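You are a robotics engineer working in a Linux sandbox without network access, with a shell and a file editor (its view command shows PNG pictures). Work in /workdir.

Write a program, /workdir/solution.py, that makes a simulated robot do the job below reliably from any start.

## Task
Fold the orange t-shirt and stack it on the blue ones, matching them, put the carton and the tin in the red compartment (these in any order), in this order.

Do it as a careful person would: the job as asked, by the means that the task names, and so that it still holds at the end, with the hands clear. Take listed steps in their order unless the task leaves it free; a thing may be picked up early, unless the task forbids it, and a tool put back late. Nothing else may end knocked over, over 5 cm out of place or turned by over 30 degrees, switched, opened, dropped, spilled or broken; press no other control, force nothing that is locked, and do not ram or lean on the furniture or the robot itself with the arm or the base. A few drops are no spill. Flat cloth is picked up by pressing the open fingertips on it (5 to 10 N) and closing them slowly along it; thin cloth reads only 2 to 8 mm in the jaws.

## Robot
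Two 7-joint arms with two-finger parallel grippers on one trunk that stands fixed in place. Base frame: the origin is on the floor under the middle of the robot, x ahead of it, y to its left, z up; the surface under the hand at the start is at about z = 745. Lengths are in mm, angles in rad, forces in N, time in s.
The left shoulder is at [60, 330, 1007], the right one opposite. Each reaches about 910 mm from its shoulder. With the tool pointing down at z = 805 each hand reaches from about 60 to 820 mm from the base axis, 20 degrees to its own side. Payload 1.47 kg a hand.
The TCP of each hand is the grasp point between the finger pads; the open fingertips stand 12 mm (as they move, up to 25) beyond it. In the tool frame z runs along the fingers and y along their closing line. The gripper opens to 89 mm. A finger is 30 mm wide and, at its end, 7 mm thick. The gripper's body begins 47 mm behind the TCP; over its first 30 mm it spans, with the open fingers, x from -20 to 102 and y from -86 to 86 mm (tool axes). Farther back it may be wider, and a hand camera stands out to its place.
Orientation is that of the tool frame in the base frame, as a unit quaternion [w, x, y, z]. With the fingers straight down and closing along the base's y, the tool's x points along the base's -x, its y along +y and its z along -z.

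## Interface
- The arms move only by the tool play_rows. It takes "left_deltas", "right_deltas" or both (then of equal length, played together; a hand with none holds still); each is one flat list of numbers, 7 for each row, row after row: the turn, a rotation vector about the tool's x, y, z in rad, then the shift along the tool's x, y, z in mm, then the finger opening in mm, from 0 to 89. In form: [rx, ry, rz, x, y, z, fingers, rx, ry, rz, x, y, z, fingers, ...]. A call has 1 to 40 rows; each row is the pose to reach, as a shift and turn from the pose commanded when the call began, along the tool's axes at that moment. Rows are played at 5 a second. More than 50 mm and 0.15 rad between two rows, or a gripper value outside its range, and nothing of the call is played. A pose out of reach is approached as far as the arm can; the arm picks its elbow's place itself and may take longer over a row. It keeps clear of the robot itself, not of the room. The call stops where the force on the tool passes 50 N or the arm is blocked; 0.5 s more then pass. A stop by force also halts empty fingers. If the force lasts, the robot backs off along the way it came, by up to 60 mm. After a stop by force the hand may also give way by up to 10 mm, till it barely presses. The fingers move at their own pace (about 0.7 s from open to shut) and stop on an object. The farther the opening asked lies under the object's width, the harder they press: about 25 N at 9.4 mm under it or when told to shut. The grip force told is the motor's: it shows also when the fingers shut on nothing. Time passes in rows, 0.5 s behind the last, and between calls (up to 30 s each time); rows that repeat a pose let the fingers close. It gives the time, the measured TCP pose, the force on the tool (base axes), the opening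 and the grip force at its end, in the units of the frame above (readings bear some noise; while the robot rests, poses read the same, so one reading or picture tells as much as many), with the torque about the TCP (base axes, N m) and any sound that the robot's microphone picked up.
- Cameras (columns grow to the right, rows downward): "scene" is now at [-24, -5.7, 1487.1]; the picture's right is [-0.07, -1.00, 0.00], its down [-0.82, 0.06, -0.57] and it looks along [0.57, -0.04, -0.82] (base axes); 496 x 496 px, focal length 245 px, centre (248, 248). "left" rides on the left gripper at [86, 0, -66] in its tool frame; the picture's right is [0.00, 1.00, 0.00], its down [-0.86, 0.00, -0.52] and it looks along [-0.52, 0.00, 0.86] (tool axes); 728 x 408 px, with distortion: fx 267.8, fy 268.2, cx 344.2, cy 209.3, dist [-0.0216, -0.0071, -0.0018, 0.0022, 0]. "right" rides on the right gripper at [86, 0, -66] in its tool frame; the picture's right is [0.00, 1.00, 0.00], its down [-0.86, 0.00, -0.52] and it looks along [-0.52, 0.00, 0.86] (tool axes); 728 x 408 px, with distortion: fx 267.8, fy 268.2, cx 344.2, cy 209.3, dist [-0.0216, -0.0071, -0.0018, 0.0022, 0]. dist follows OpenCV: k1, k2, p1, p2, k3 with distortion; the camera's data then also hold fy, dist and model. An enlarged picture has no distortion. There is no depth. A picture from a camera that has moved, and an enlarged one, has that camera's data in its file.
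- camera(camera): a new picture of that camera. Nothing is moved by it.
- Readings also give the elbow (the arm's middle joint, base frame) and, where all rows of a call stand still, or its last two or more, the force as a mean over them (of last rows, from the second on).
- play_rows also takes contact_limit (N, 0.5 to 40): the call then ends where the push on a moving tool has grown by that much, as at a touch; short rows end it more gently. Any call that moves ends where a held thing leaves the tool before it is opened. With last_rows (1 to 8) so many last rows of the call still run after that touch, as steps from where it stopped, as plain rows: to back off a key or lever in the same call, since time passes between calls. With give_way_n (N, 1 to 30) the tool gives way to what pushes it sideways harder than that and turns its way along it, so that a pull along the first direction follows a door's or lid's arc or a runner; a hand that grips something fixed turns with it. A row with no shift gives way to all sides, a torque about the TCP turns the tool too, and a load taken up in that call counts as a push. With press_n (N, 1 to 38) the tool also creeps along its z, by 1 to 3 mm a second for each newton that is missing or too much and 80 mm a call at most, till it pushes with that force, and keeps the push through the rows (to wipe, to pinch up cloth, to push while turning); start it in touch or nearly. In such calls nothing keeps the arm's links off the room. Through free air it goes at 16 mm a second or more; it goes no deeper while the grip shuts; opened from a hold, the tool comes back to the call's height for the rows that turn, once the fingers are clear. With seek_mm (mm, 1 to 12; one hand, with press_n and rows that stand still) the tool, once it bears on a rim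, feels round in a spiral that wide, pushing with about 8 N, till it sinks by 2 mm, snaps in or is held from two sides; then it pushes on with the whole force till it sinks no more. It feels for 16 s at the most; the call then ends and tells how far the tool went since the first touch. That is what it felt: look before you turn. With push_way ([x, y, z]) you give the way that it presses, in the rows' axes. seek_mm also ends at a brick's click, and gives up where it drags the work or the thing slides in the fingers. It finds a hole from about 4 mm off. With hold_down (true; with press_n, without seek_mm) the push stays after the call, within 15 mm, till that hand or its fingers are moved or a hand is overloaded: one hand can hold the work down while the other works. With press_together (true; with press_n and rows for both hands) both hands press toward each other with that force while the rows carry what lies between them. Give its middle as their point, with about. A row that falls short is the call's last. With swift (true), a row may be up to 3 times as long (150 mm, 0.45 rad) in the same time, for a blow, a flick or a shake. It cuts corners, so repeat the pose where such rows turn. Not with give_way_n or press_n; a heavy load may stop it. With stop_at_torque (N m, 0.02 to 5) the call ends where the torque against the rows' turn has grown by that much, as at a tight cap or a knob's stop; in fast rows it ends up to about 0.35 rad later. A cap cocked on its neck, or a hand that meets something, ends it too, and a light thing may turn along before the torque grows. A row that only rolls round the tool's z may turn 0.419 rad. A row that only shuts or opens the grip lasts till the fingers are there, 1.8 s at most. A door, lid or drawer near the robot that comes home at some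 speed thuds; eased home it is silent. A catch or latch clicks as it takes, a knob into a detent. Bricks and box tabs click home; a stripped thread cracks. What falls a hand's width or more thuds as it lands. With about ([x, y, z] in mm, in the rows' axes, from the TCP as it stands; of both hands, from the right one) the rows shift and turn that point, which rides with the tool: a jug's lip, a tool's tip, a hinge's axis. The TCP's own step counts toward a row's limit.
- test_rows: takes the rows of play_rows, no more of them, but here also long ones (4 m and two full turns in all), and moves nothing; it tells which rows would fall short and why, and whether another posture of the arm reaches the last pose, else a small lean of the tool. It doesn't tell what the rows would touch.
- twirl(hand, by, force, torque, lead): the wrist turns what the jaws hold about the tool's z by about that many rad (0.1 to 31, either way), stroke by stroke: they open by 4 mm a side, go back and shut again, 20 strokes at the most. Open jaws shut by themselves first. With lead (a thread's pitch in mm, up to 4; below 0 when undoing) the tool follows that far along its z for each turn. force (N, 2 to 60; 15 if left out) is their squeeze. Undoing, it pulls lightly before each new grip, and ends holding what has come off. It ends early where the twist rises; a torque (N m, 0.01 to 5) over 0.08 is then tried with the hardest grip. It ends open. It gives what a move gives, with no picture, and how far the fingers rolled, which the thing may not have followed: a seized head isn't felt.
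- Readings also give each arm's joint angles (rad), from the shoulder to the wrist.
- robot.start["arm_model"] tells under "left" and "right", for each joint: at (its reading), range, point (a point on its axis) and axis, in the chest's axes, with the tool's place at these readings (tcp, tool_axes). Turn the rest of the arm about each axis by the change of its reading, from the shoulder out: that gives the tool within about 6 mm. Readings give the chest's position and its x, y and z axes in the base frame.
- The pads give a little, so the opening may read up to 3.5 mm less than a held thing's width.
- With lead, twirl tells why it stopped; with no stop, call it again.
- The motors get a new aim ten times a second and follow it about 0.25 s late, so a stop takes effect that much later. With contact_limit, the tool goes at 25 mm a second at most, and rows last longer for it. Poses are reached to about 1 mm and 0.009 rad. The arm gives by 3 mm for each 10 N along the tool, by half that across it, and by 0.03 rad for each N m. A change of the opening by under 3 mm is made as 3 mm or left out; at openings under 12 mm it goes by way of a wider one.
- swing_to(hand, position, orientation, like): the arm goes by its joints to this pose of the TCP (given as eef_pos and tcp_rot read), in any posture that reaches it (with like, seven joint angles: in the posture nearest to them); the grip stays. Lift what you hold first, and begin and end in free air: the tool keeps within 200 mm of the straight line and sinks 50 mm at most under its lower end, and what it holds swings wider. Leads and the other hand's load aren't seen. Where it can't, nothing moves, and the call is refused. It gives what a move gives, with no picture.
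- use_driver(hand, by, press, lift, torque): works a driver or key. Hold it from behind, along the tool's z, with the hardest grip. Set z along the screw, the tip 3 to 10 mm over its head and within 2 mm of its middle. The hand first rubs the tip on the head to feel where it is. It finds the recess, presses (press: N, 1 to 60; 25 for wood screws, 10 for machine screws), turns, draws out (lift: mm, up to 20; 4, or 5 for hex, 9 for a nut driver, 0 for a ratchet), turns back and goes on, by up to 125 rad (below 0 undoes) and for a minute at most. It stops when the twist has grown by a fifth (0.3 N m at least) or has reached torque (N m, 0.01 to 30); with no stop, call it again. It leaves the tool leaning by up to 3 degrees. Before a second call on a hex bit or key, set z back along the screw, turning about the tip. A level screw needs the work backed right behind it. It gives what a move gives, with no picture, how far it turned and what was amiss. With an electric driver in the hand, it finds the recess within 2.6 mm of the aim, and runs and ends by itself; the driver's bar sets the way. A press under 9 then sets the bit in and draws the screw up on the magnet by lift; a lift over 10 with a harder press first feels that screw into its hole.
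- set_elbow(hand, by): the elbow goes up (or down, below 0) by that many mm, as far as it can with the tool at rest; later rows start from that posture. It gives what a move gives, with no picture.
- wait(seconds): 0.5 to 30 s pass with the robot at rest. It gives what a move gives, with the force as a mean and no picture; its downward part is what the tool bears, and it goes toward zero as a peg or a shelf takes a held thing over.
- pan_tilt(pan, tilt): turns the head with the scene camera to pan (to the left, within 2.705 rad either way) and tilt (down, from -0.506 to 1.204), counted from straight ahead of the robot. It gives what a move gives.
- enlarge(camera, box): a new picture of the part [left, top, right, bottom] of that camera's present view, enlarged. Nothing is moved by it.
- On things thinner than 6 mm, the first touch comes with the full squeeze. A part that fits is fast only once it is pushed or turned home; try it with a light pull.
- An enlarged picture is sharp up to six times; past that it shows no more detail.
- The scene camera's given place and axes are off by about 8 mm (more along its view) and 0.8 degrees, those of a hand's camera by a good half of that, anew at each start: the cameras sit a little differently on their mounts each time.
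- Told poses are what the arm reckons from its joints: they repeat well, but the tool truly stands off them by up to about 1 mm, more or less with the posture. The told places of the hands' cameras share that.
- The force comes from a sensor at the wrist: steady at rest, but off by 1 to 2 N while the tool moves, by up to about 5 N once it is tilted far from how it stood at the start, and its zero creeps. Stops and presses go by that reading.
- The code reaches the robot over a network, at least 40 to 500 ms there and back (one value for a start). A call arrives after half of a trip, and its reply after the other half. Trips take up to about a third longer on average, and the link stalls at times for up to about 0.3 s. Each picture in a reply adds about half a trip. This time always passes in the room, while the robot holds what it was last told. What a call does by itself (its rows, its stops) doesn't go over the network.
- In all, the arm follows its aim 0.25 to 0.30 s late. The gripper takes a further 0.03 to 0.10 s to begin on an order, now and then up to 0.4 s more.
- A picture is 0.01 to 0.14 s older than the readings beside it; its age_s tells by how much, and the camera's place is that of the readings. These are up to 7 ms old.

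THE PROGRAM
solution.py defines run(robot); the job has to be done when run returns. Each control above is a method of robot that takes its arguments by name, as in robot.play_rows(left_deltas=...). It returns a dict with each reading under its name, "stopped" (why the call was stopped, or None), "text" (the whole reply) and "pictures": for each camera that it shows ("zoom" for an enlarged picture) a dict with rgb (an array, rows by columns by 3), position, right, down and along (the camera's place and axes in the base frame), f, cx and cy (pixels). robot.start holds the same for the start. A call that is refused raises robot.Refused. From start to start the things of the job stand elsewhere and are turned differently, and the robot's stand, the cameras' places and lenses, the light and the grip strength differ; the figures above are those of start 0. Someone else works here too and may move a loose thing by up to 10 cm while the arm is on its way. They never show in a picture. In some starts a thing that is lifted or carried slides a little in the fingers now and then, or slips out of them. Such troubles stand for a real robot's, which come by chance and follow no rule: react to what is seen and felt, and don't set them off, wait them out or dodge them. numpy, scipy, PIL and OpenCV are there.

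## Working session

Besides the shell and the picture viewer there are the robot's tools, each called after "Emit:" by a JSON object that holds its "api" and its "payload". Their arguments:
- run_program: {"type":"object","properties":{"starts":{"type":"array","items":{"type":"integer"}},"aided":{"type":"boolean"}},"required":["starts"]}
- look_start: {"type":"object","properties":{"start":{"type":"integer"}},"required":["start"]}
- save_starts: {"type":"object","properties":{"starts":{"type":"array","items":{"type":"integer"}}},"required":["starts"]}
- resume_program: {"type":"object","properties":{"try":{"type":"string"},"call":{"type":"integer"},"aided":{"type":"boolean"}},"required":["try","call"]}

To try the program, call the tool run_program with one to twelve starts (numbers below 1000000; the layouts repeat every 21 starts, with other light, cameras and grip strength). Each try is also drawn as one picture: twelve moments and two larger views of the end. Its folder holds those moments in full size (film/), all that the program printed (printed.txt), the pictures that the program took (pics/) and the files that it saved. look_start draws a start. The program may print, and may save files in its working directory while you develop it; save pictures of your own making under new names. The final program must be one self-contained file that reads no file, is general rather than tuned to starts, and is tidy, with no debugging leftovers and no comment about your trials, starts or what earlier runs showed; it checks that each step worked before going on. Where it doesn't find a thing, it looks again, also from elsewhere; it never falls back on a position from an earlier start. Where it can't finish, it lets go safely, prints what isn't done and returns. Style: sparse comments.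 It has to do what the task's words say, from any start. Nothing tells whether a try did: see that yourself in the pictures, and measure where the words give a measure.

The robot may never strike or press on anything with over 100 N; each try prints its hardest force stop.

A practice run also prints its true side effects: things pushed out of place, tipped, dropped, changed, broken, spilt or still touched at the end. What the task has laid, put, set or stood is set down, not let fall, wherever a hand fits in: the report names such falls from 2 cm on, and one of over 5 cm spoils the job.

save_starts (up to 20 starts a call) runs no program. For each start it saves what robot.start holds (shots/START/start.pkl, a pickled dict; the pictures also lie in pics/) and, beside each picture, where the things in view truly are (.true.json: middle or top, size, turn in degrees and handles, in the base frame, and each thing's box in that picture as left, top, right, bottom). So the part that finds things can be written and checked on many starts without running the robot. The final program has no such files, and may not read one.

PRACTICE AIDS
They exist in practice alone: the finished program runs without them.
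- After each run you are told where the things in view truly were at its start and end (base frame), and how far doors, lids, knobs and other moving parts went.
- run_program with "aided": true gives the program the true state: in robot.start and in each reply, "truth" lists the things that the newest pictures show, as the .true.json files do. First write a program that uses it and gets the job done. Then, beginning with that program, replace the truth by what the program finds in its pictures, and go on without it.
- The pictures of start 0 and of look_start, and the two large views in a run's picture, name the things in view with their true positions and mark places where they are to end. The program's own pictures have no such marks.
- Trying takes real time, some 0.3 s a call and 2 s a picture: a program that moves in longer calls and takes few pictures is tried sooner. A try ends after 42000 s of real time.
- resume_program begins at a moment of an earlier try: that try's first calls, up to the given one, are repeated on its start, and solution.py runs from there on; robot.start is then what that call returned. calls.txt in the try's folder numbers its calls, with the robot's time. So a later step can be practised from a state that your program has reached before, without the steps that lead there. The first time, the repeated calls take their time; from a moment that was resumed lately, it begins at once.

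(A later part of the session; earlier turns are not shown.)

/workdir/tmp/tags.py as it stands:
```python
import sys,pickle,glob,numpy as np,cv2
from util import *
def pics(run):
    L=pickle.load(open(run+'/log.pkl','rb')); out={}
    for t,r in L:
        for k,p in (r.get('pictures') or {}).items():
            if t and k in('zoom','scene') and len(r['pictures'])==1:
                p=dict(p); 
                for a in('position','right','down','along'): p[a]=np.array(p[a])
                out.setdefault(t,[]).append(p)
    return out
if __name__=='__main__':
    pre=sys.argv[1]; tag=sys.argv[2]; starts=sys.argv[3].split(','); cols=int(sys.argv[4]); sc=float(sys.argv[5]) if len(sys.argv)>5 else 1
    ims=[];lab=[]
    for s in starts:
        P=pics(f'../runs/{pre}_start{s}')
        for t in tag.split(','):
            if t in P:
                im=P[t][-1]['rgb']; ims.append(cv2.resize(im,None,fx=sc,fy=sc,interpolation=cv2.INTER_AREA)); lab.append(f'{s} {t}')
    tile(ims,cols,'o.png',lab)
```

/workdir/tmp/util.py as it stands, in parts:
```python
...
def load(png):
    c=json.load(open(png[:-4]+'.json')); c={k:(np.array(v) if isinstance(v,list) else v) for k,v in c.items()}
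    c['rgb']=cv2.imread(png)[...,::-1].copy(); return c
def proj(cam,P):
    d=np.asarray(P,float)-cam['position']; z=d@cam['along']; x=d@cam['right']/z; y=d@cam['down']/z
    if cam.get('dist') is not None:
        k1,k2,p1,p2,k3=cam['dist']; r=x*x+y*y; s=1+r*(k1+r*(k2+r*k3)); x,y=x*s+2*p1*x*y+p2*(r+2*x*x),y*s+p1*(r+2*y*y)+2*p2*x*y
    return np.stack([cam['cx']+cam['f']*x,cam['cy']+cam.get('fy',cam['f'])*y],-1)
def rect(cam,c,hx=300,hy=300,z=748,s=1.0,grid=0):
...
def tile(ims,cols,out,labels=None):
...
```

View /workdir/tmp/o2.png

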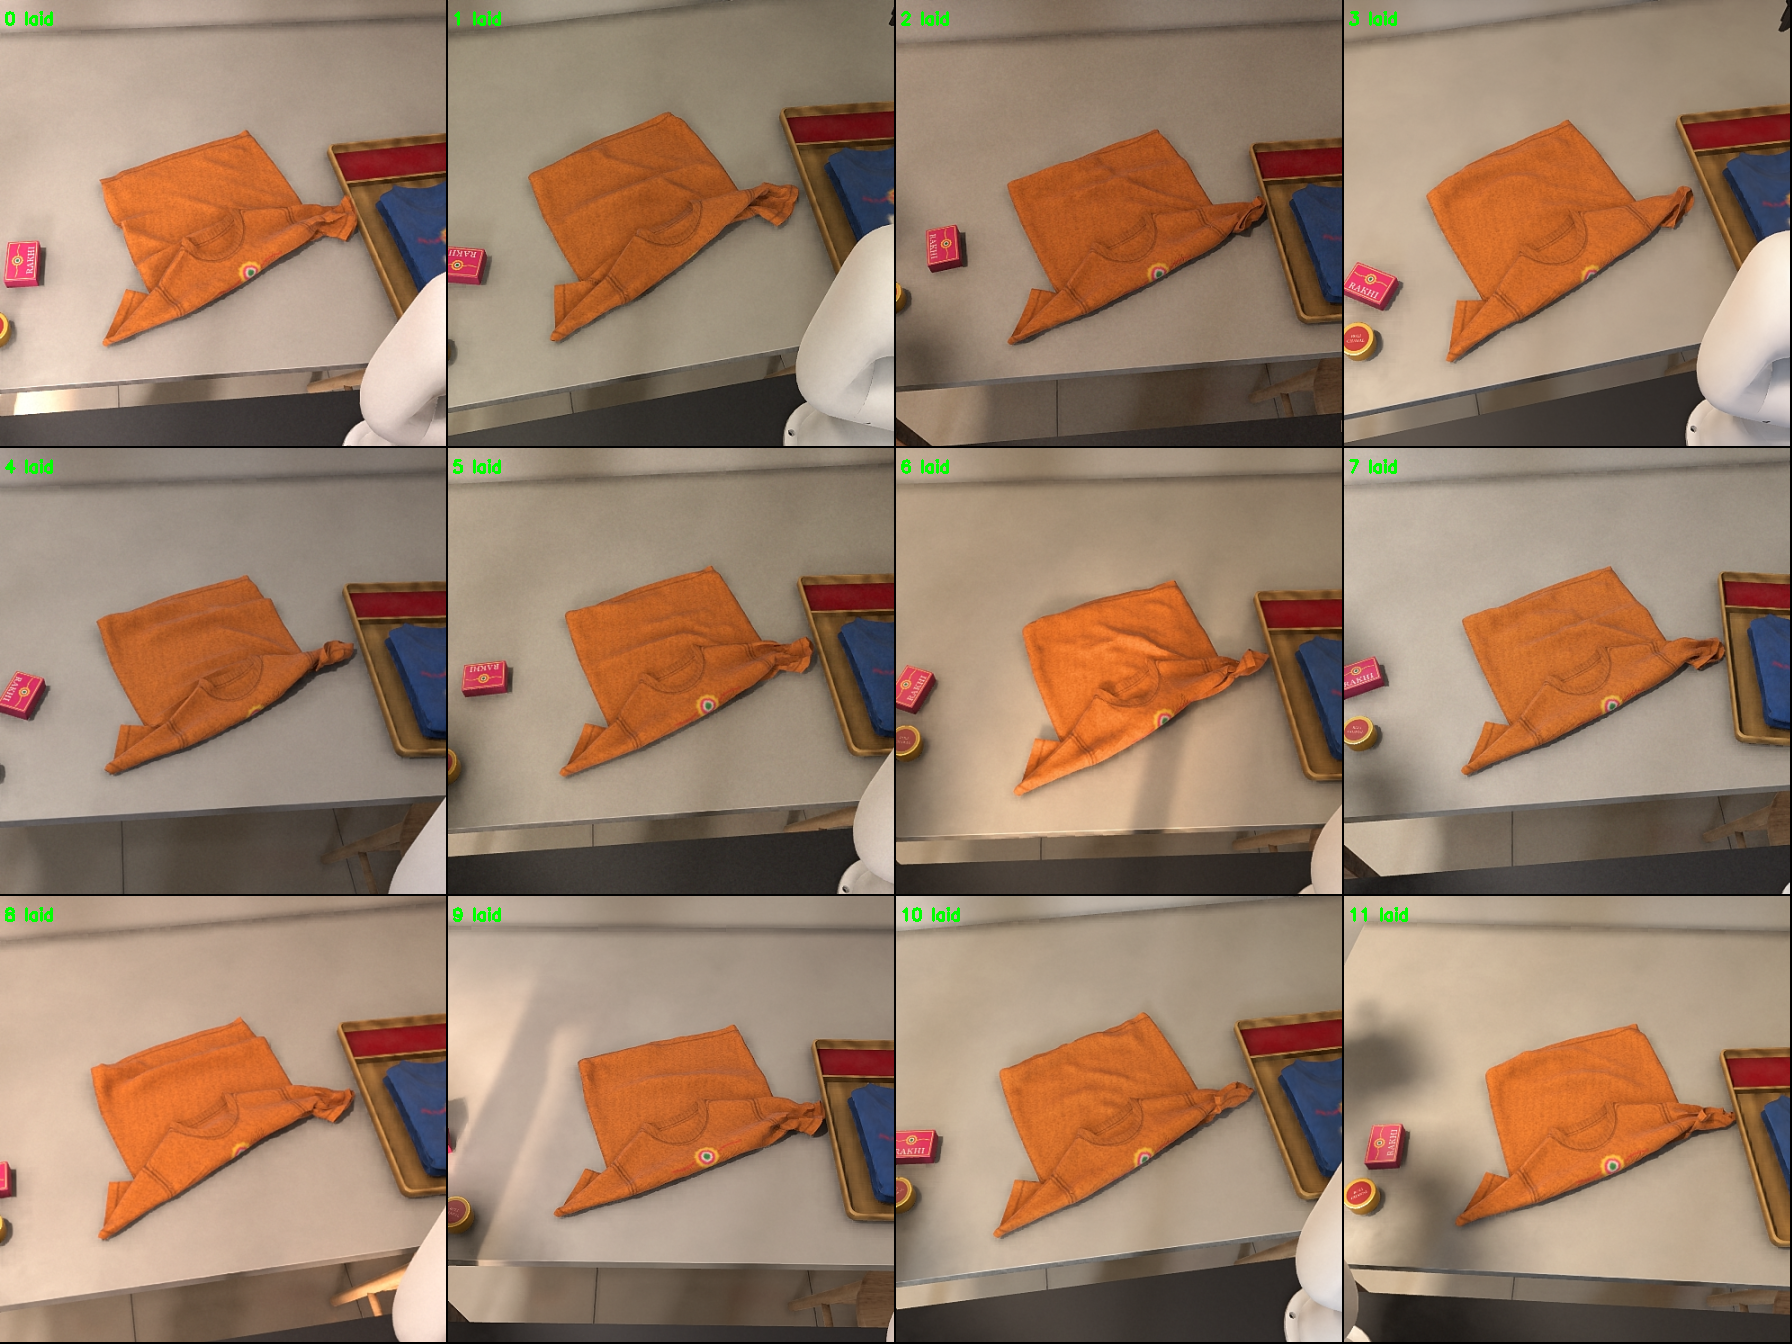

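View /workdir/tmp/o3.png

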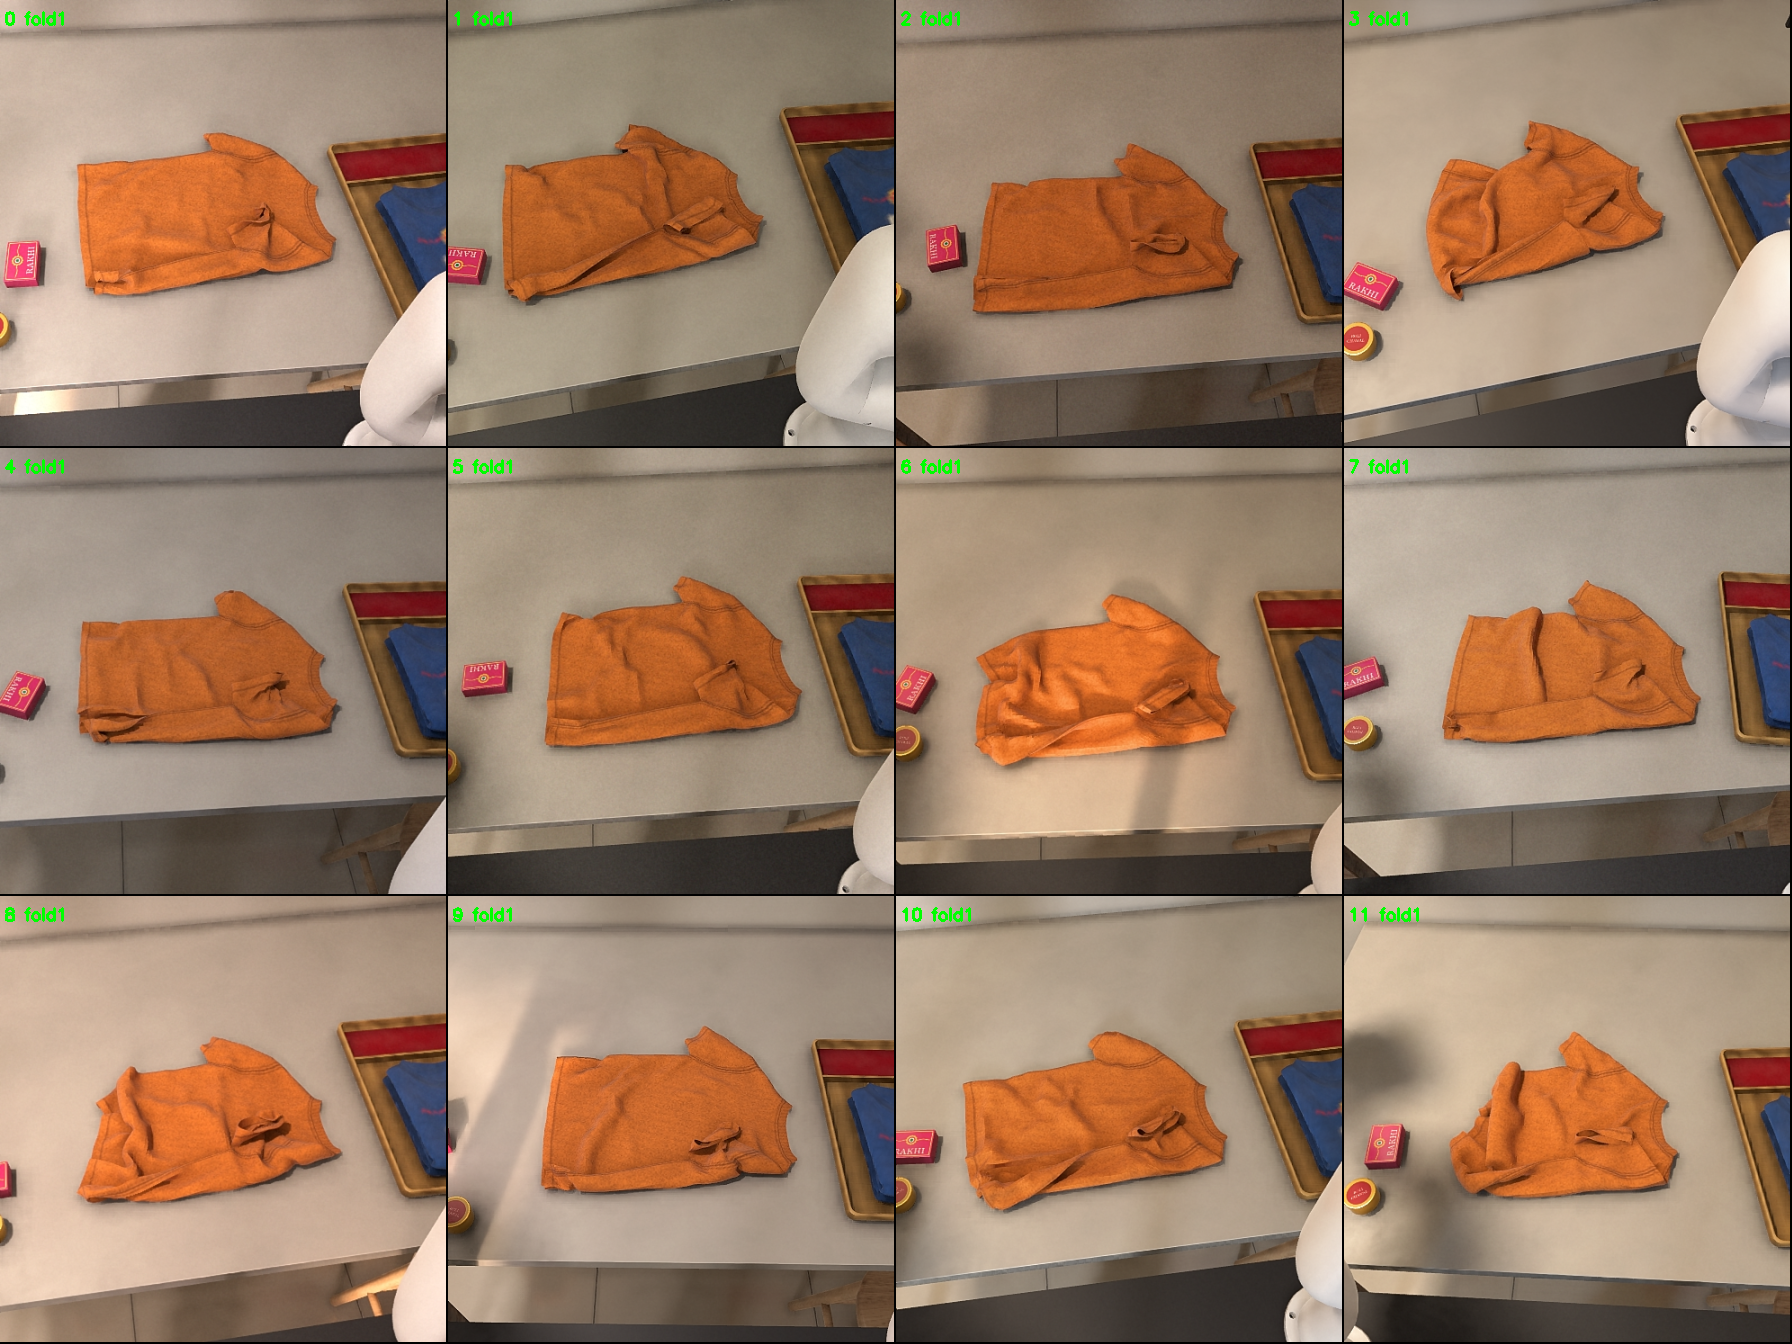

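```bash
cd /workdir/tmp; python tags.py 008 fold2,half,top 1,2,4,7,9,10 6 0.72
```

```text
(no output)
```

View /workdir/tmp/o.png

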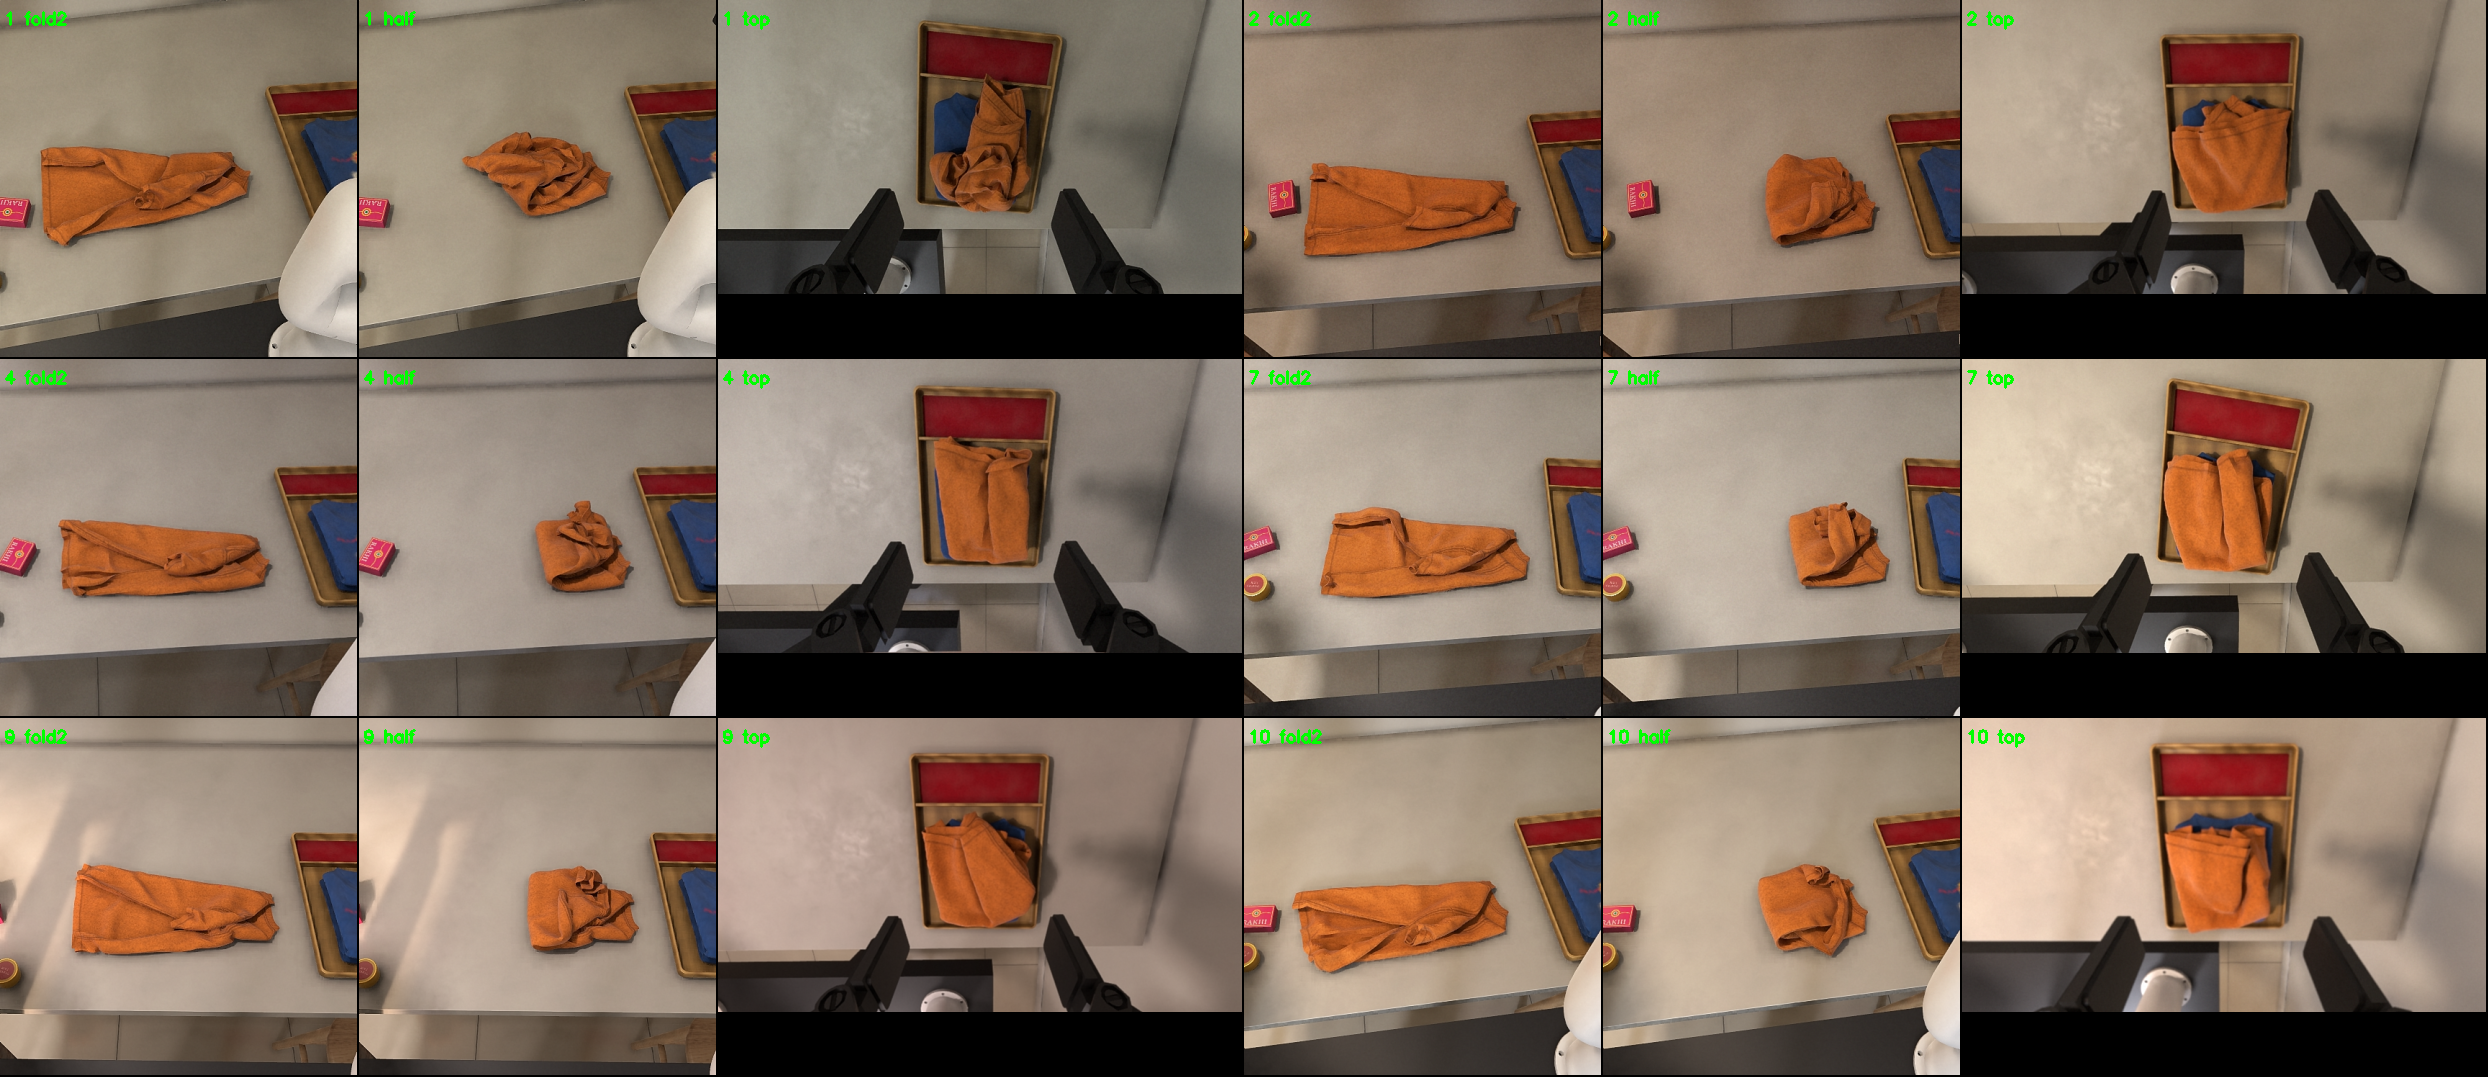

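```bash
cd /workdir/tmp; cat > rt.py <<'E'
import sys
from tags import *
pre,tag,starts,cols,hx,hy,s=sys.argv[1],sys.argv[2],sys.argv[3].split(','),int(sys.argv[4]),int(sys.argv[5]),int(sys.argv[6]),float(sys.argv[7])
ims=[];lab=[]
for st in starts:
    P=pics(f'../runs/{pre}_start{st}')
    for t in tag.split(','):
        if t not in P: continue
        cam=P[t][-1]; c0=cam['position']+cam['along']*(750-cam['position'][2])/cam['along'][2]
        c=np.array([500.,-130])
        for it in range(2):
            im=rect(cam,c,420 if it==0 else 300,420 if it==0 else 300,750,0.5).astype(float)+1
            m=(im[...,1]/im[...,0]<.6)&(im[...,1]/im[...,0]>.36)&(im[...,2]/im[...,0]<.33)&(im[...,0]>90)
            m=cv2.morphologyEx(m.astype(np.uint8),cv2.MORPH_OPEN,np.ones((5,5)))
            n,L,S,C=cv2.connectedComponentsWithStats(m); k=1+np.argmax(S[1:,4]); h=420 if it==0 else 300
            c=c+h-2*np.array([S[k,1]+S[k,3]/2,S[k,0]+S[k,2]/2])
        ims.append(rect(cam,c,hx,hy,750,s,int(sys.argv[8]) if len(sys.argv)>8 else 0)); lab.append(f'{st} {t}')
tile(ims,cols,'o.png',lab)
E
python rt.py 008 dragged 0,1,2,3,4,5,6,7,8,9,10,11 3 150 270 1.15
```

```text
(no output)
```

View /workdir/tmp/o.png

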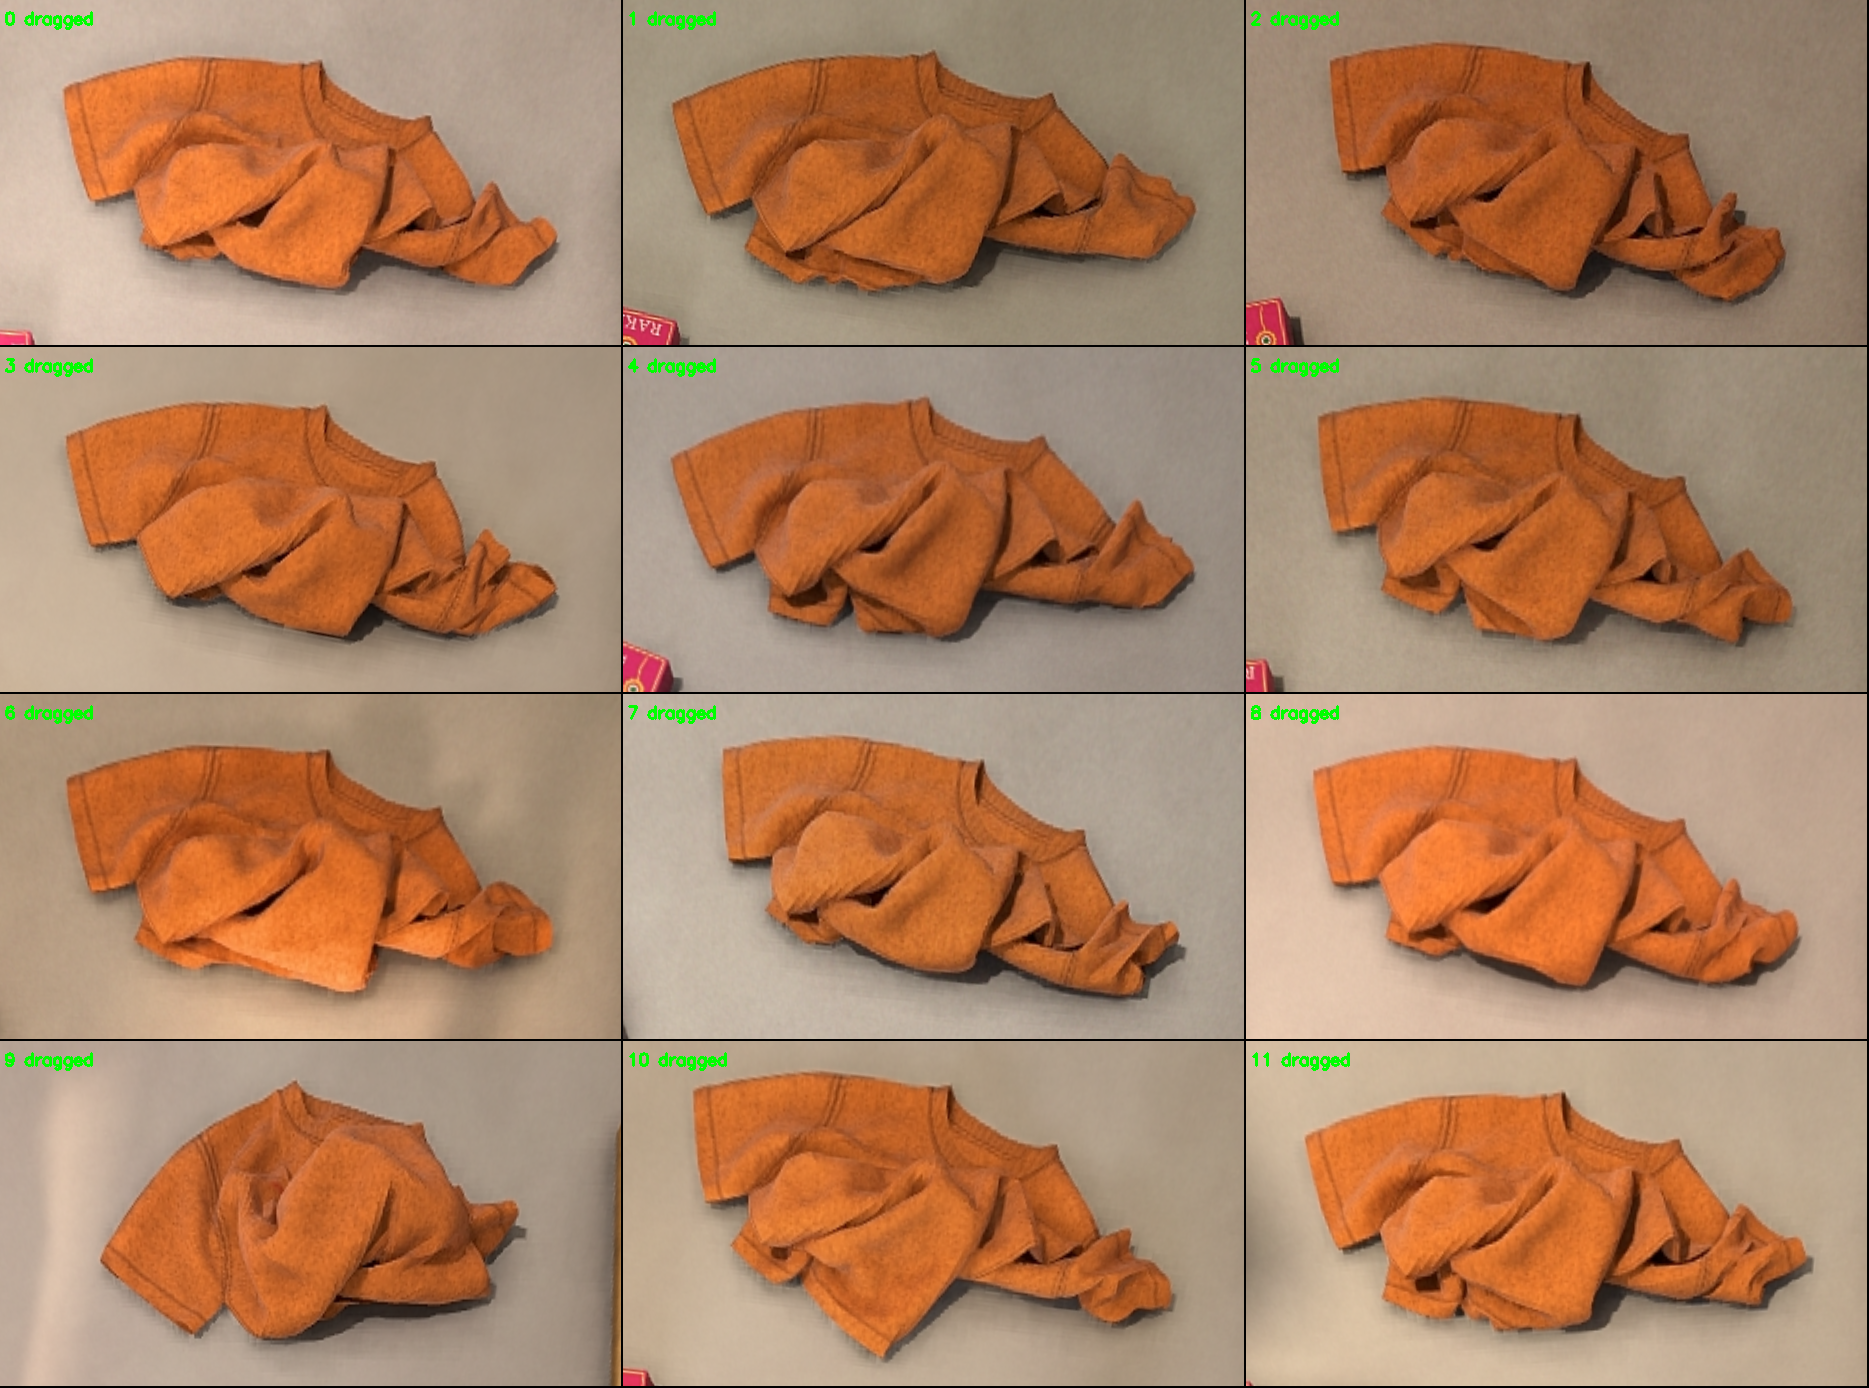

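```bash
cd /workdir/tmp; cat > h.py <<'E'
from tags import *
import json
ims=[]
for st in (0,1,5,9):
    P=pics(f'../runs/008_start{st}'); cam=P['all'][-1]
    L=pickle.load(open(f'../runs/008_start{st}/log.pkl','rb'))
    T=[t for t in L[1][1]['truth'] if t['name'].startswith('orange')][0]
    im=rect(P['heap'][-1] if 0 else cam,T['centre'],170,200,748,1.2); ims.append(im)
    cam=load(f'../runs/008_start{st}/pics/000_left.png'); ims.append(cam['rgb'][:, 100:620])
tile(ims,4,'o.png')
print(T)
E
python h.py; grep -A1 -E "^(near|closed|drag)" ../runs/008_start9/notes.txt | head -12| cut -c1-200; ls ../pics
```

```text
{'name': 'orange t-shirt', 'centre': [698.0, 376.0, 777.0], 'corners': [[585.0, 381.0, 749.0], [790.0, 288.0, 753.0], [807.0, 377.0, 747.0], [592.0, 438.0, 748.0]], 'top_z': 856.0, 'own_corners': [[627.0, 340.0, 746.0], [690.0, 376.0, 746.0], [783.0, 306.0, 746.0], [616.0, 424.0, 746.0]], 'lies_open': 0.2, 'neck': [784.0, 390.0, 750.0]}
near t 18.2 real 74 ('l', [765, 320, 783], [-0.2, -0.1, 0.9], 36.0) ('r', [540, -490, 1010], [0.2, 0.0, -0.1], 40.0)  
       [[627, 340, 746], [691, 376, 746], [782, 306, 746], [616, 424, 746]] [784, 389, 750] 0.21
closed t 21.1 real 162 ('l', [767, 320, 773], [-0.7, 0.3, 7.3], 3.6) ('r', [540, -490, 1010], [0.2, 0.0, -0.1], 40.0)  
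       [[627, 339, 746], [693, 375, 746], [778, 300, 746], [616, 424, 746]] [786, 389, 749] 0.2
drag t 25.1 real 304 ('l', [574, -173, 788], [0.1, -0.1, 1.6], 3.6) ('r', [540, -490, 1010], [0.4, 0.4, -0.2], 40.0)  
       [[513, -32, 746], [589, -93, 746], [593, -198, 750], [567, 137, 749]] [688, -80, 747] 0.34
--
near t 40.3 real 449 ('l', [568, 127, 780], [0.1, 0.1, 0.4], 35.6) ('r', [584, -190, 780], [0.5, -0.4, -0.2], 36.0)  
       [[513, -32, 746], [589, -93, 746], [584, -200, 746], [567, 137, 749]] [689, -79, 747] 0.35
closed t 43.2 real 578 ('l', [568, 126, 771], [-1.1, 0.5, 7.2], 3.2) ('r', [586, -189, 772], [-0.5, 0.2, 7.2], 5.0)  
       [[513, -32, 746], [589, -93, 746], [586, -202, 752], [570, 136, 752]] [689, -77, 747] 0.33
--
```

View /workdir/tmp/o.png

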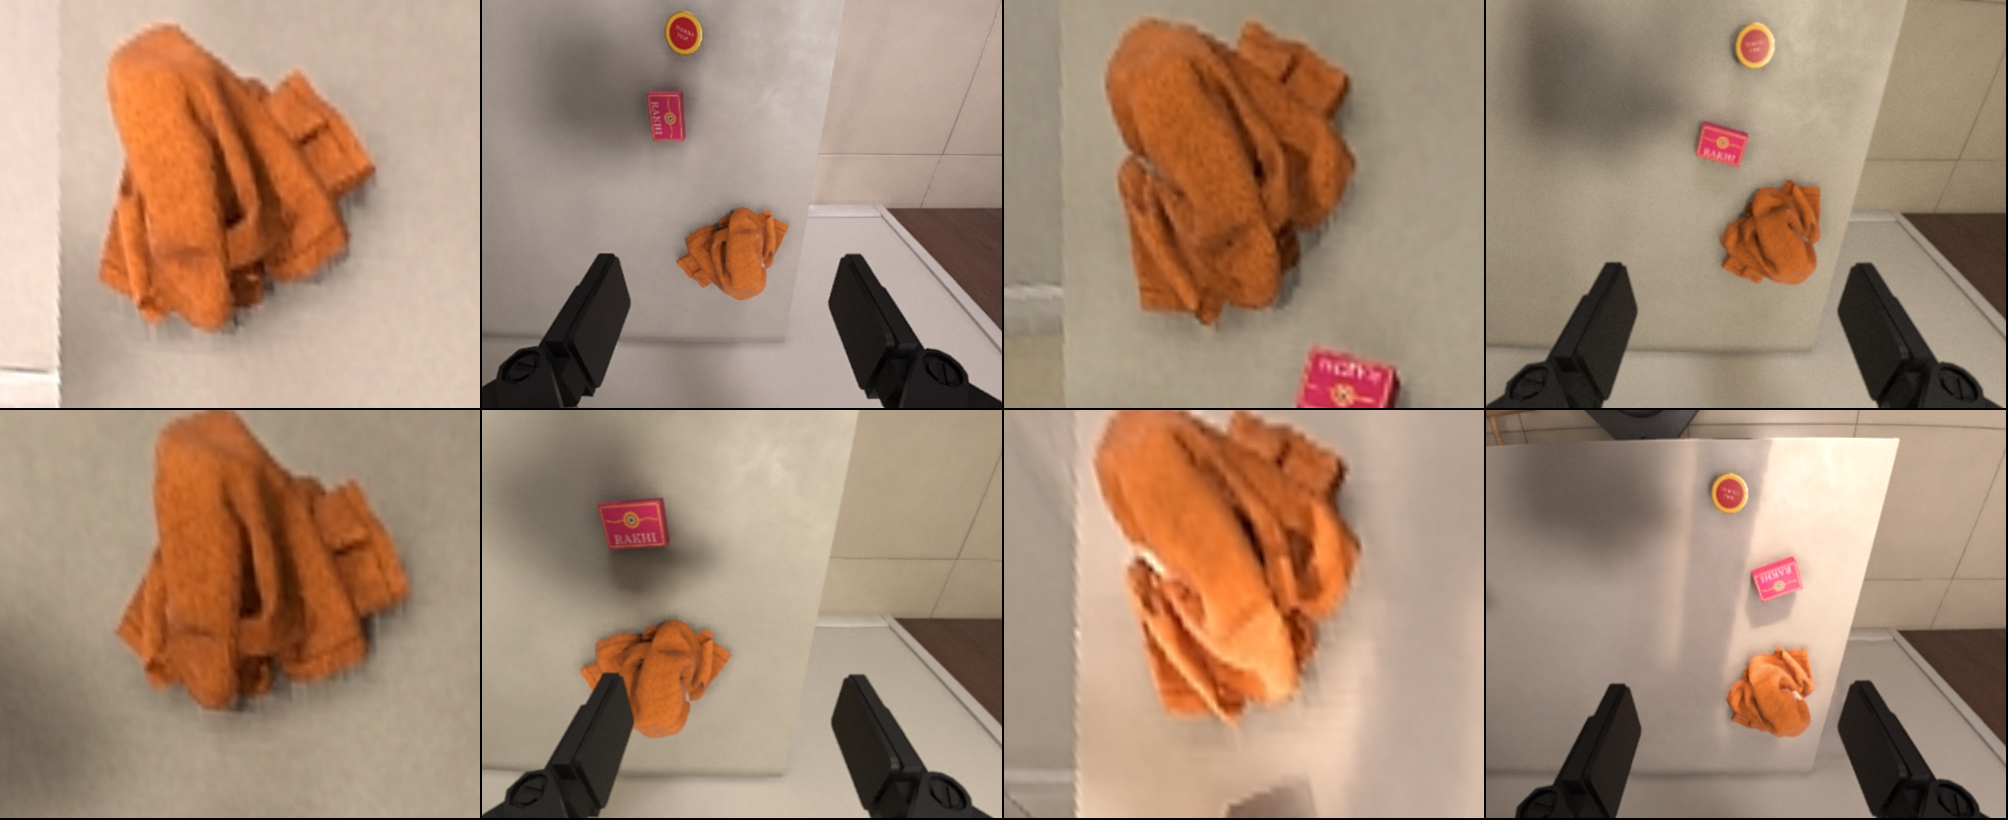

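```bash
cd /workdir/tmp; cat > lay.py <<'E'
import json,numpy as np,itertools
H=lambda a:np.array([np.cos(a),np.sin(a)])
SH=np.array([[60,330],[60,-330.]])
out=np.array([(55,0),(143,43),(215,150),(225,170),(170,225),(153,230),(153,330),(153,430),(50,430)]); out=np.vstack([out,out*[-1,1]])
ops=[[[(130,45)],[(-130,45)]],
     [[(140,415),(45,415)],[(215,150),(-30,150)]],
     [[(-140,415),(-45,415)],[(-215,150),(30,150)]],
     [[(72,35),(72,410)],[(-72,35),(-72,410)]]]
def cross(a,b,c,d):
    f=lambda p,q,r:np.sign((q[...,0]-p[...,0])*(r[...,1]-p[...,1])-(q[...,1]-p[...,1])*(r[...,0]-p[...,0]))
    return (f(a,b,c)!=f(a,b,d))&(f(c,d,a)!=f(c,d,b))
def segd(p,a,b):
    t=np.clip(((p-a)*(b-a)).sum(-1)/((b-a)**2).sum(-1),0,1); return np.linalg.norm(p-a-t[...,None]*(b-a),axis=-1)
for n in range(20):
    T={}
    for c in ('scene','left','right'):
        for t in json.load(open(f'../shots/{n}/pics/000_{c}.true.json'))['things']: T[t['name']]=t
    k=T['red compartment']; f=H(np.radians(k['yaw']+90)); tray=np.array(k['top'][:2])-134*f; edge=k['top'][0]-345
    G=np.stack(np.meshgrid(np.arange(350,700,10),np.arange(-400,250,10)),-1).reshape(-1,2).astype(float)
    res=[]
    for deg in range(-135,136,15):
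        dv=H(np.radians(deg)); du=np.array([-dv[1],dv[0]])   # dv: collar->hem
        W=lambda p:G+p[0]*du+(p[1]-215)*dv
        ok=np.ones(len(G),bool)
        for p in out:
            P=W(p); ok&=(P[:,0]>edge+15)
            d=P-tray; ok&=(np.abs(d@f)>195)|(np.abs(d@[-f[1],f[0]])>145)
            for nm,r in(('carton',65),('tin',50)): ok&=np.linalg.norm(P-T[nm]['centre'][:2],axis=1)>r
        for nm,r in(('carton',55),('tin',45)):
            d=np.array(T[nm]['centre'][:2])-G; ok&=(np.abs(d@du)>153+r)|(np.abs(d@dv)>215+r)
        cost=np.zeros(len(G))
        for a,b in ops:
            best=np.full(len(G),1e4)
            for L,R in((a,b),(b,a)):
                c=np.zeros(len(G))
                for l,r in zip(L,R):
                    l,r=W(l),W(r); c=np.maximum(c,np.maximum(np.linalg.norm(l-SH[0],axis=1),np.linalg.norm(r-SH[1],axis=1)))
                    bad=cross(SH[0]+0*l,l,SH[1]+0*l,r)|(np.minimum(segd(l,SH[1],r),segd(r,SH[0],l))<120)|(np.minimum(l[:,0],r[:,0])<245)
                    c[bad]=1e4
                best=np.minimum(best,c)
            cost=np.maximum(cost,best)
        cost[~ok]=1e4; i=np.argmin(cost); res.append((int(cost[i]),deg,G[i].astype(int).tolist()))
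    d={r[1]:r[0] for r in res}
    print(n,'tray',tray.round(),'edge',edge,'carton',T['carton']['centre'][:2],'tin',T['tin']['centre'][:2],sorted(res)[:2],[d[a] for a in(-90,-60,-30,0,30,45,60,90)])
E
python lay.py
```

```text
0 tray [ 427. -528.] edge 216.0 carton [389.0, 164.0] tin [281.0, 200.0] [(737, 45, [480, -40]), (763, 30, [460, -60])] [10000, 815, 898, 10000, 763, 737, 973, 10000]
1 tray [ 443. -576.] edge 231.0 carton [408.0, 127.0] tin [277.0, 171.0] [(777, 45, [510, -70]), (788, 30, [470, -90])] [10000, 844, 960, 10000, 788, 777, 990, 10000]
2 tray [ 473. -425.] edge 262.0 carton [470.0, 251.0] tin [384.0, 328.0] [(746, 45, [500, -20]), (772, 30, [500, -10])] [10000, 10000, 938, 10000, 772, 746, 10000, 10000]
3 tray [ 432. -580.] edge 221.0 carton [381.0, 123.0] tin [294.0, 145.0] [(755, 45, [480, -80]), (785, 30, [460, -100])] [10000, 836, 929, 10000, 785, 755, 954, 10000]
4 tray [ 536. -531.] edge 325.0 carton [505.0, 174.0] tin [373.0, 223.0] [(836, 45, [580, -60]), (853, 30, [570, -50])] [10000, 873, 10000, 10000, 853, 836, 10000, 10000]
5 tray [ 437. -484.] edge 226.0 carton [435.0, 224.0] tin [283.0, 269.0] [(728, 45, [470, -40]), (741, 30, [470, 0])] [10000, 780, 929, 10000, 741, 728, 1050, 10000]
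6 tray [ 437. -475.] edge 226.0 carton [432.0, 264.0] tin [334.0, 256.0] [(719, 45, [470, -20]), (741, 30, [470, 0])] [10000, 773, 880, 10000, 741, 719, 10000, 10000]
7 tray [ 479. -430.] edge 266.0 carton [486.0, 326.0] tin [377.0, 308.0] [(755, 45, [510, -20]), (762, -45, [510, 0])] [10000, 10000, 781, 10000, 781, 755, 946, 10000]
8 tray [ 500. -532.] edge 289.0 carton [437.0, 217.0] tin [358.0, 211.0] [(774, 45, [530, -20]), (799, 30, [530, -10])] [10000, 838, 929, 10000, 799, 774, 1050, 10000]
9 tray [ 494. -430.] edge 283.0 carton [442.0, 365.0] tin [312.0, 289.0] [(774, -45, [530, 20]), (774, 45, [530, -20])] [10000, 10000, 790, 10000, 790, 774, 845, 10000]
10 tray [ 423. -475.] edge 212.0 carton [408.0, 244.0] tin [325.0, 260.0] [(710, 45, [460, -20]), (732, 30, [460, 0])] [10000, 773, 871, 10000, 732, 710, 1037, 10000]
11 tray [ 440. -373.] edge 229.0 carton [382.0, 340.0] tin [294.0, 352.0] [(728, -45, [470, 40]), (729, 45, [470, 0])] [10000, 10000, 756, 10000, 741, 729, 773, 10000]
12 tray [ 444. -477.] edge 232.0 carton [375.0, 286.0] tin [285.0, 275.0] [(719, 45, [470, -20]), (735, -45, [470, -10])] [10000, 773, 799, 10000, 741, 719, 816, 10000]
13 tray [ 443. -472.] edge 232.0 carton [388.0, 197.0] tin [299.0, 256.0] [(723, 45, [470, -30]), (751, 30, [470, -20])] [10000, 10000, 889, 10000, 751, 723, 996, 10000]
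14 tray [ 480. -531.] edge 269.0 carton [460.0, 168.0] tin [350.0, 233.0] [(799, 45, [540, -60]), (800, 30, [510, -50])] [10000, 843, 10000, 10000, 800, 799, 10000, 10000]
15 tray [ 428. -384.] edge 217.0 carton [431.0, 332.0] tin [328.0, 305.0] [(715, 45, [460, -10]), (732, -30, [460, 0])] [10000, 10000, 732, 10000, 732, 715, 845, 10000]
16 tray [ 538. -576.] edge 325.0 carton [525.0, 166.0] tin [420.0, 148.0] [(864, 45, [620, -40]), (867, 30, [570, -80])] [10000, 887, 10000, 10000, 867, 864, 10000, 10000]
17 tray [ 523. -475.] edge 312.0 carton [509.0, 294.0] tin [363.0, 240.0] [(791, 45, [550, -10]), (821, -30, [550, 20])] [10000, 10000, 821, 10000, 821, 791, 10000, 10000]
18 tray [ 489. -523.] edge 278.0 carton [465.0, 156.0] tin [339.0, 188.0] [(813, 45, [560, -50]), (814, 30, [520, -60])] [10000, 881, 10000, 10000, 814, 813, 10000, 10000]
19 tray [ 500. -628.] edge 289.0 carton [431.0, 101.0] tin [340.0, 67.0] [(866, 30, [530, -140]), (883, -135, [630, 0])] [10000, 892, 1024, 10000, 866, 926, 10000, 10000]
```

```bash
cd /workdir/tmp; cat > cal.py <<'E'
from tags import *
from scipy.spatial.transform import Rotation as Rot
from scipy.optimize import least_squares
def tool(rep,h):
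    w,x,y,z=rep[h+'_tcp_rot']; return np.array(rep[h+'_eef_pos']),Rot.from_quat([x,y,z,w]).as_matrix()
def arr(p): return {k:(np.array(v) if isinstance(v,(list,tuple)) else v) for k,v in p.items()}
def finger_shift(cam,p,R):
    box=lambda m,z0:np.array([p+R@[i*(15+m),j*(7+m),z] for i in(-1,1) for j in(-1,1) for z in(z0,24.7+m)])
    def fill(P):
        im=np.zeros(cam['rgb'].shape[:2],np.uint8)
        cv2.fillConvexPoly(im,np.round(cv2.convexHull(proj(cam,P).astype(np.float32))*16).astype(np.int32),255,cv2.LINE_AA,4); return im/255.
    zone=fill(box(7,6)); inner=fill(box(0,-20))*zone; outer=zone-inner
    ker=(outer/outer.sum()-inner/inner.sum()).astype(np.float32)
    x,y,w,h=cv2.boundingRect((zone>0).astype(np.uint8))
    g=cam['rgb'].max(2).astype(np.float32); g=np.clip(g,45,95)
    m=int(45*cam['f']/np.linalg.norm(p-cam['position']))
    g=np.pad(g,m,mode='edge')[y:y+h+2*m,x:x+w+2*m]
    S=cv2.matchTemplate(g,ker[y:y+h,x:x+w],cv2.TM_CCORR)
    j,i=np.unravel_index(S.argmax(),S.shape)
    return np.array([i-m,j-m],float),S.max()/50,inner
def corrected(cam,c):
    R=Rot.from_rotvec(c[3:]).as_matrix()
    return dict(cam,position=cam['position']+c[:3],right=R@cam['right'],down=R@cam['down'],along=R@cam['along'])
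def calib(L,ims=None):
    obs=[]
    for t,r in L:
        if t=='cal' and 'zoom' in (r.get('pictures') or {}):
            cam=arr(r['pictures']['zoom'])
            for h in('left','right'):
                p,R=tool(r if h+'_eef_pos' in r else last,h); d,s,inner=finger_shift(cam,p,R); P=p+R[:,2]*20
                if s>.6: obs.append((cam,P,proj(cam,P)+d))
                if ims is not None:
                    im=cam['rgb'].copy(); cs,_=cv2.findContours((inner>.5).astype(np.uint8),0,1); cv2.drawContours(im,[c+d.astype(int) for c in cs],-1,(0,255,0),1)
                    u,v=(proj(cam,P)+d).astype(int); ims.append((cv2.resize(np.pad(im,((50,50),(50,50),(0,0)))[v:v+100,u:u+100],None,fx=1.6,fy=1.6),'%.2f'%s))
        if 'left_eef_pos' in r: last=r
    f=lambda c:np.r_[np.concatenate([(proj(corrected(cam,c),P)-uv)*np.linalg.norm(P-cam['position'])/cam['f'] for cam,P,uv in obs]),c[:3]/7,c[3:]/.011]
    s=least_squares(f,np.zeros(6)); return s.x,s.fun[:-6]
def onplane(cam,uv,z):
    d=cam['along']+cam['right']*(uv[0]-cam['cx'])/cam['f']+cam['down']*(uv[1]-cam['cy'])/cam['f']
    return cam['position']+d*(z-cam['position'][2])/d[2]
if __name__=='__main__':
    ims=[]
    for st in range(12):
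        L=pickle.load(open(f'../runs/008_start{st}/log.pkl','rb')); c,res=calib(L,ims)
        cam=pics(f'../runs/008_start{st}')['all'][-1]; T={t['name']:t for t in L[0][1]['truth']}
        out=[]
        for cc in(np.zeros(6),c):
            k=corrected(cam,cc); o=[]
            for nm,key,z in(('red compartment','top',750),('carton','centre',765)):
                P=np.array(T[nm][key]); im=rect(k,P,150,150,z,1).astype(float)+1
                m=(im[...,1]/im[...,0]<.33)&((im[...,2]/im[...,0]>.33)==(nm=='carton'))
                m=cv2.morphologyEx(m.astype(np.uint8),cv2.MORPH_CLOSE,np.ones((9,9))); cs,_=cv2.findContours(m,0,1)
                r=cv2.minAreaRect(max(cs,key=cv2.contourArea)); o+=[round(150-r[0][1]),round(150-r[0][0])]
            out.append(o)
        print(st,c[:3].round(1),np.degrees(c[3:]).round(2),'res',np.abs(res).max().round(1),len(res),out)
    tile([i for i,_ in ims],12,'o.png',[l for _,l in ims])
E
python cal.py
```

```text
0 [ 2.2 -4.7  2.2] [-0.65 -0.15  0.21] res 0.3 4 [[-11, 17, -12, 7], [3, -1, -8, -4]]
1 [ 1.9 -3.8 -8.4] [ 0.55  0.57 -0.74] res 0.4 8 [[22, -12, 6, 6], [-7, 0, -4, 0]]
2 [-2.1 -3.9  8.6] [ 0.23 -0.32 -0.28] res 1.0 6 [[-12, 7, -19, -4], [-3, -3, -8, -2]]
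3 [ 6.  -3.6 -1.8] [ 1.05 -0.14 -0.57] res 1.1 8 [[8, -11, -15, -7], [1, 2, -5, -1]]
4 [-2.7 -1.2 -1.2] [-0.15  0.43  0.1 ] res 0.2 4 [[16, -4, 5, 0], [4, -2, -7, -4]]Traceback (most recent call last):
  File "/workdir/tmp/cal.py", line 44, in <module>
    L=pickle.load(open(f'../runs/008_start{st}/log.pkl','rb')); c,res=calib(L,ims)
                                                                      ~~~~~^^^^^^^
  File "/workdir/tmp/cal.py", line 34, in calib
    u,v=(proj(cam,P)+d).astype(int); ims.append((cv2.resize(np.pad(im,((50,50),(50,50),(0,0)))[v:v+100,u:u+100],None,fx=1.6,fy=1.6),'%.2f'%s))
                                                 ~~~~~~~~~~^^^^^^^^^^^^^^^^^^^^^^^^^^^^^^^^^^^^^^^^^^^^^^^^^^^^^^^^^^^^^^^^^^^^^^^^
cv2.error: OpenCV(4.12.0) /io/opencv/modules/imgproc/src/resize.cpp:4208: error: (-215:Assertion failed) !ssize.empty() in function 'resize'
```

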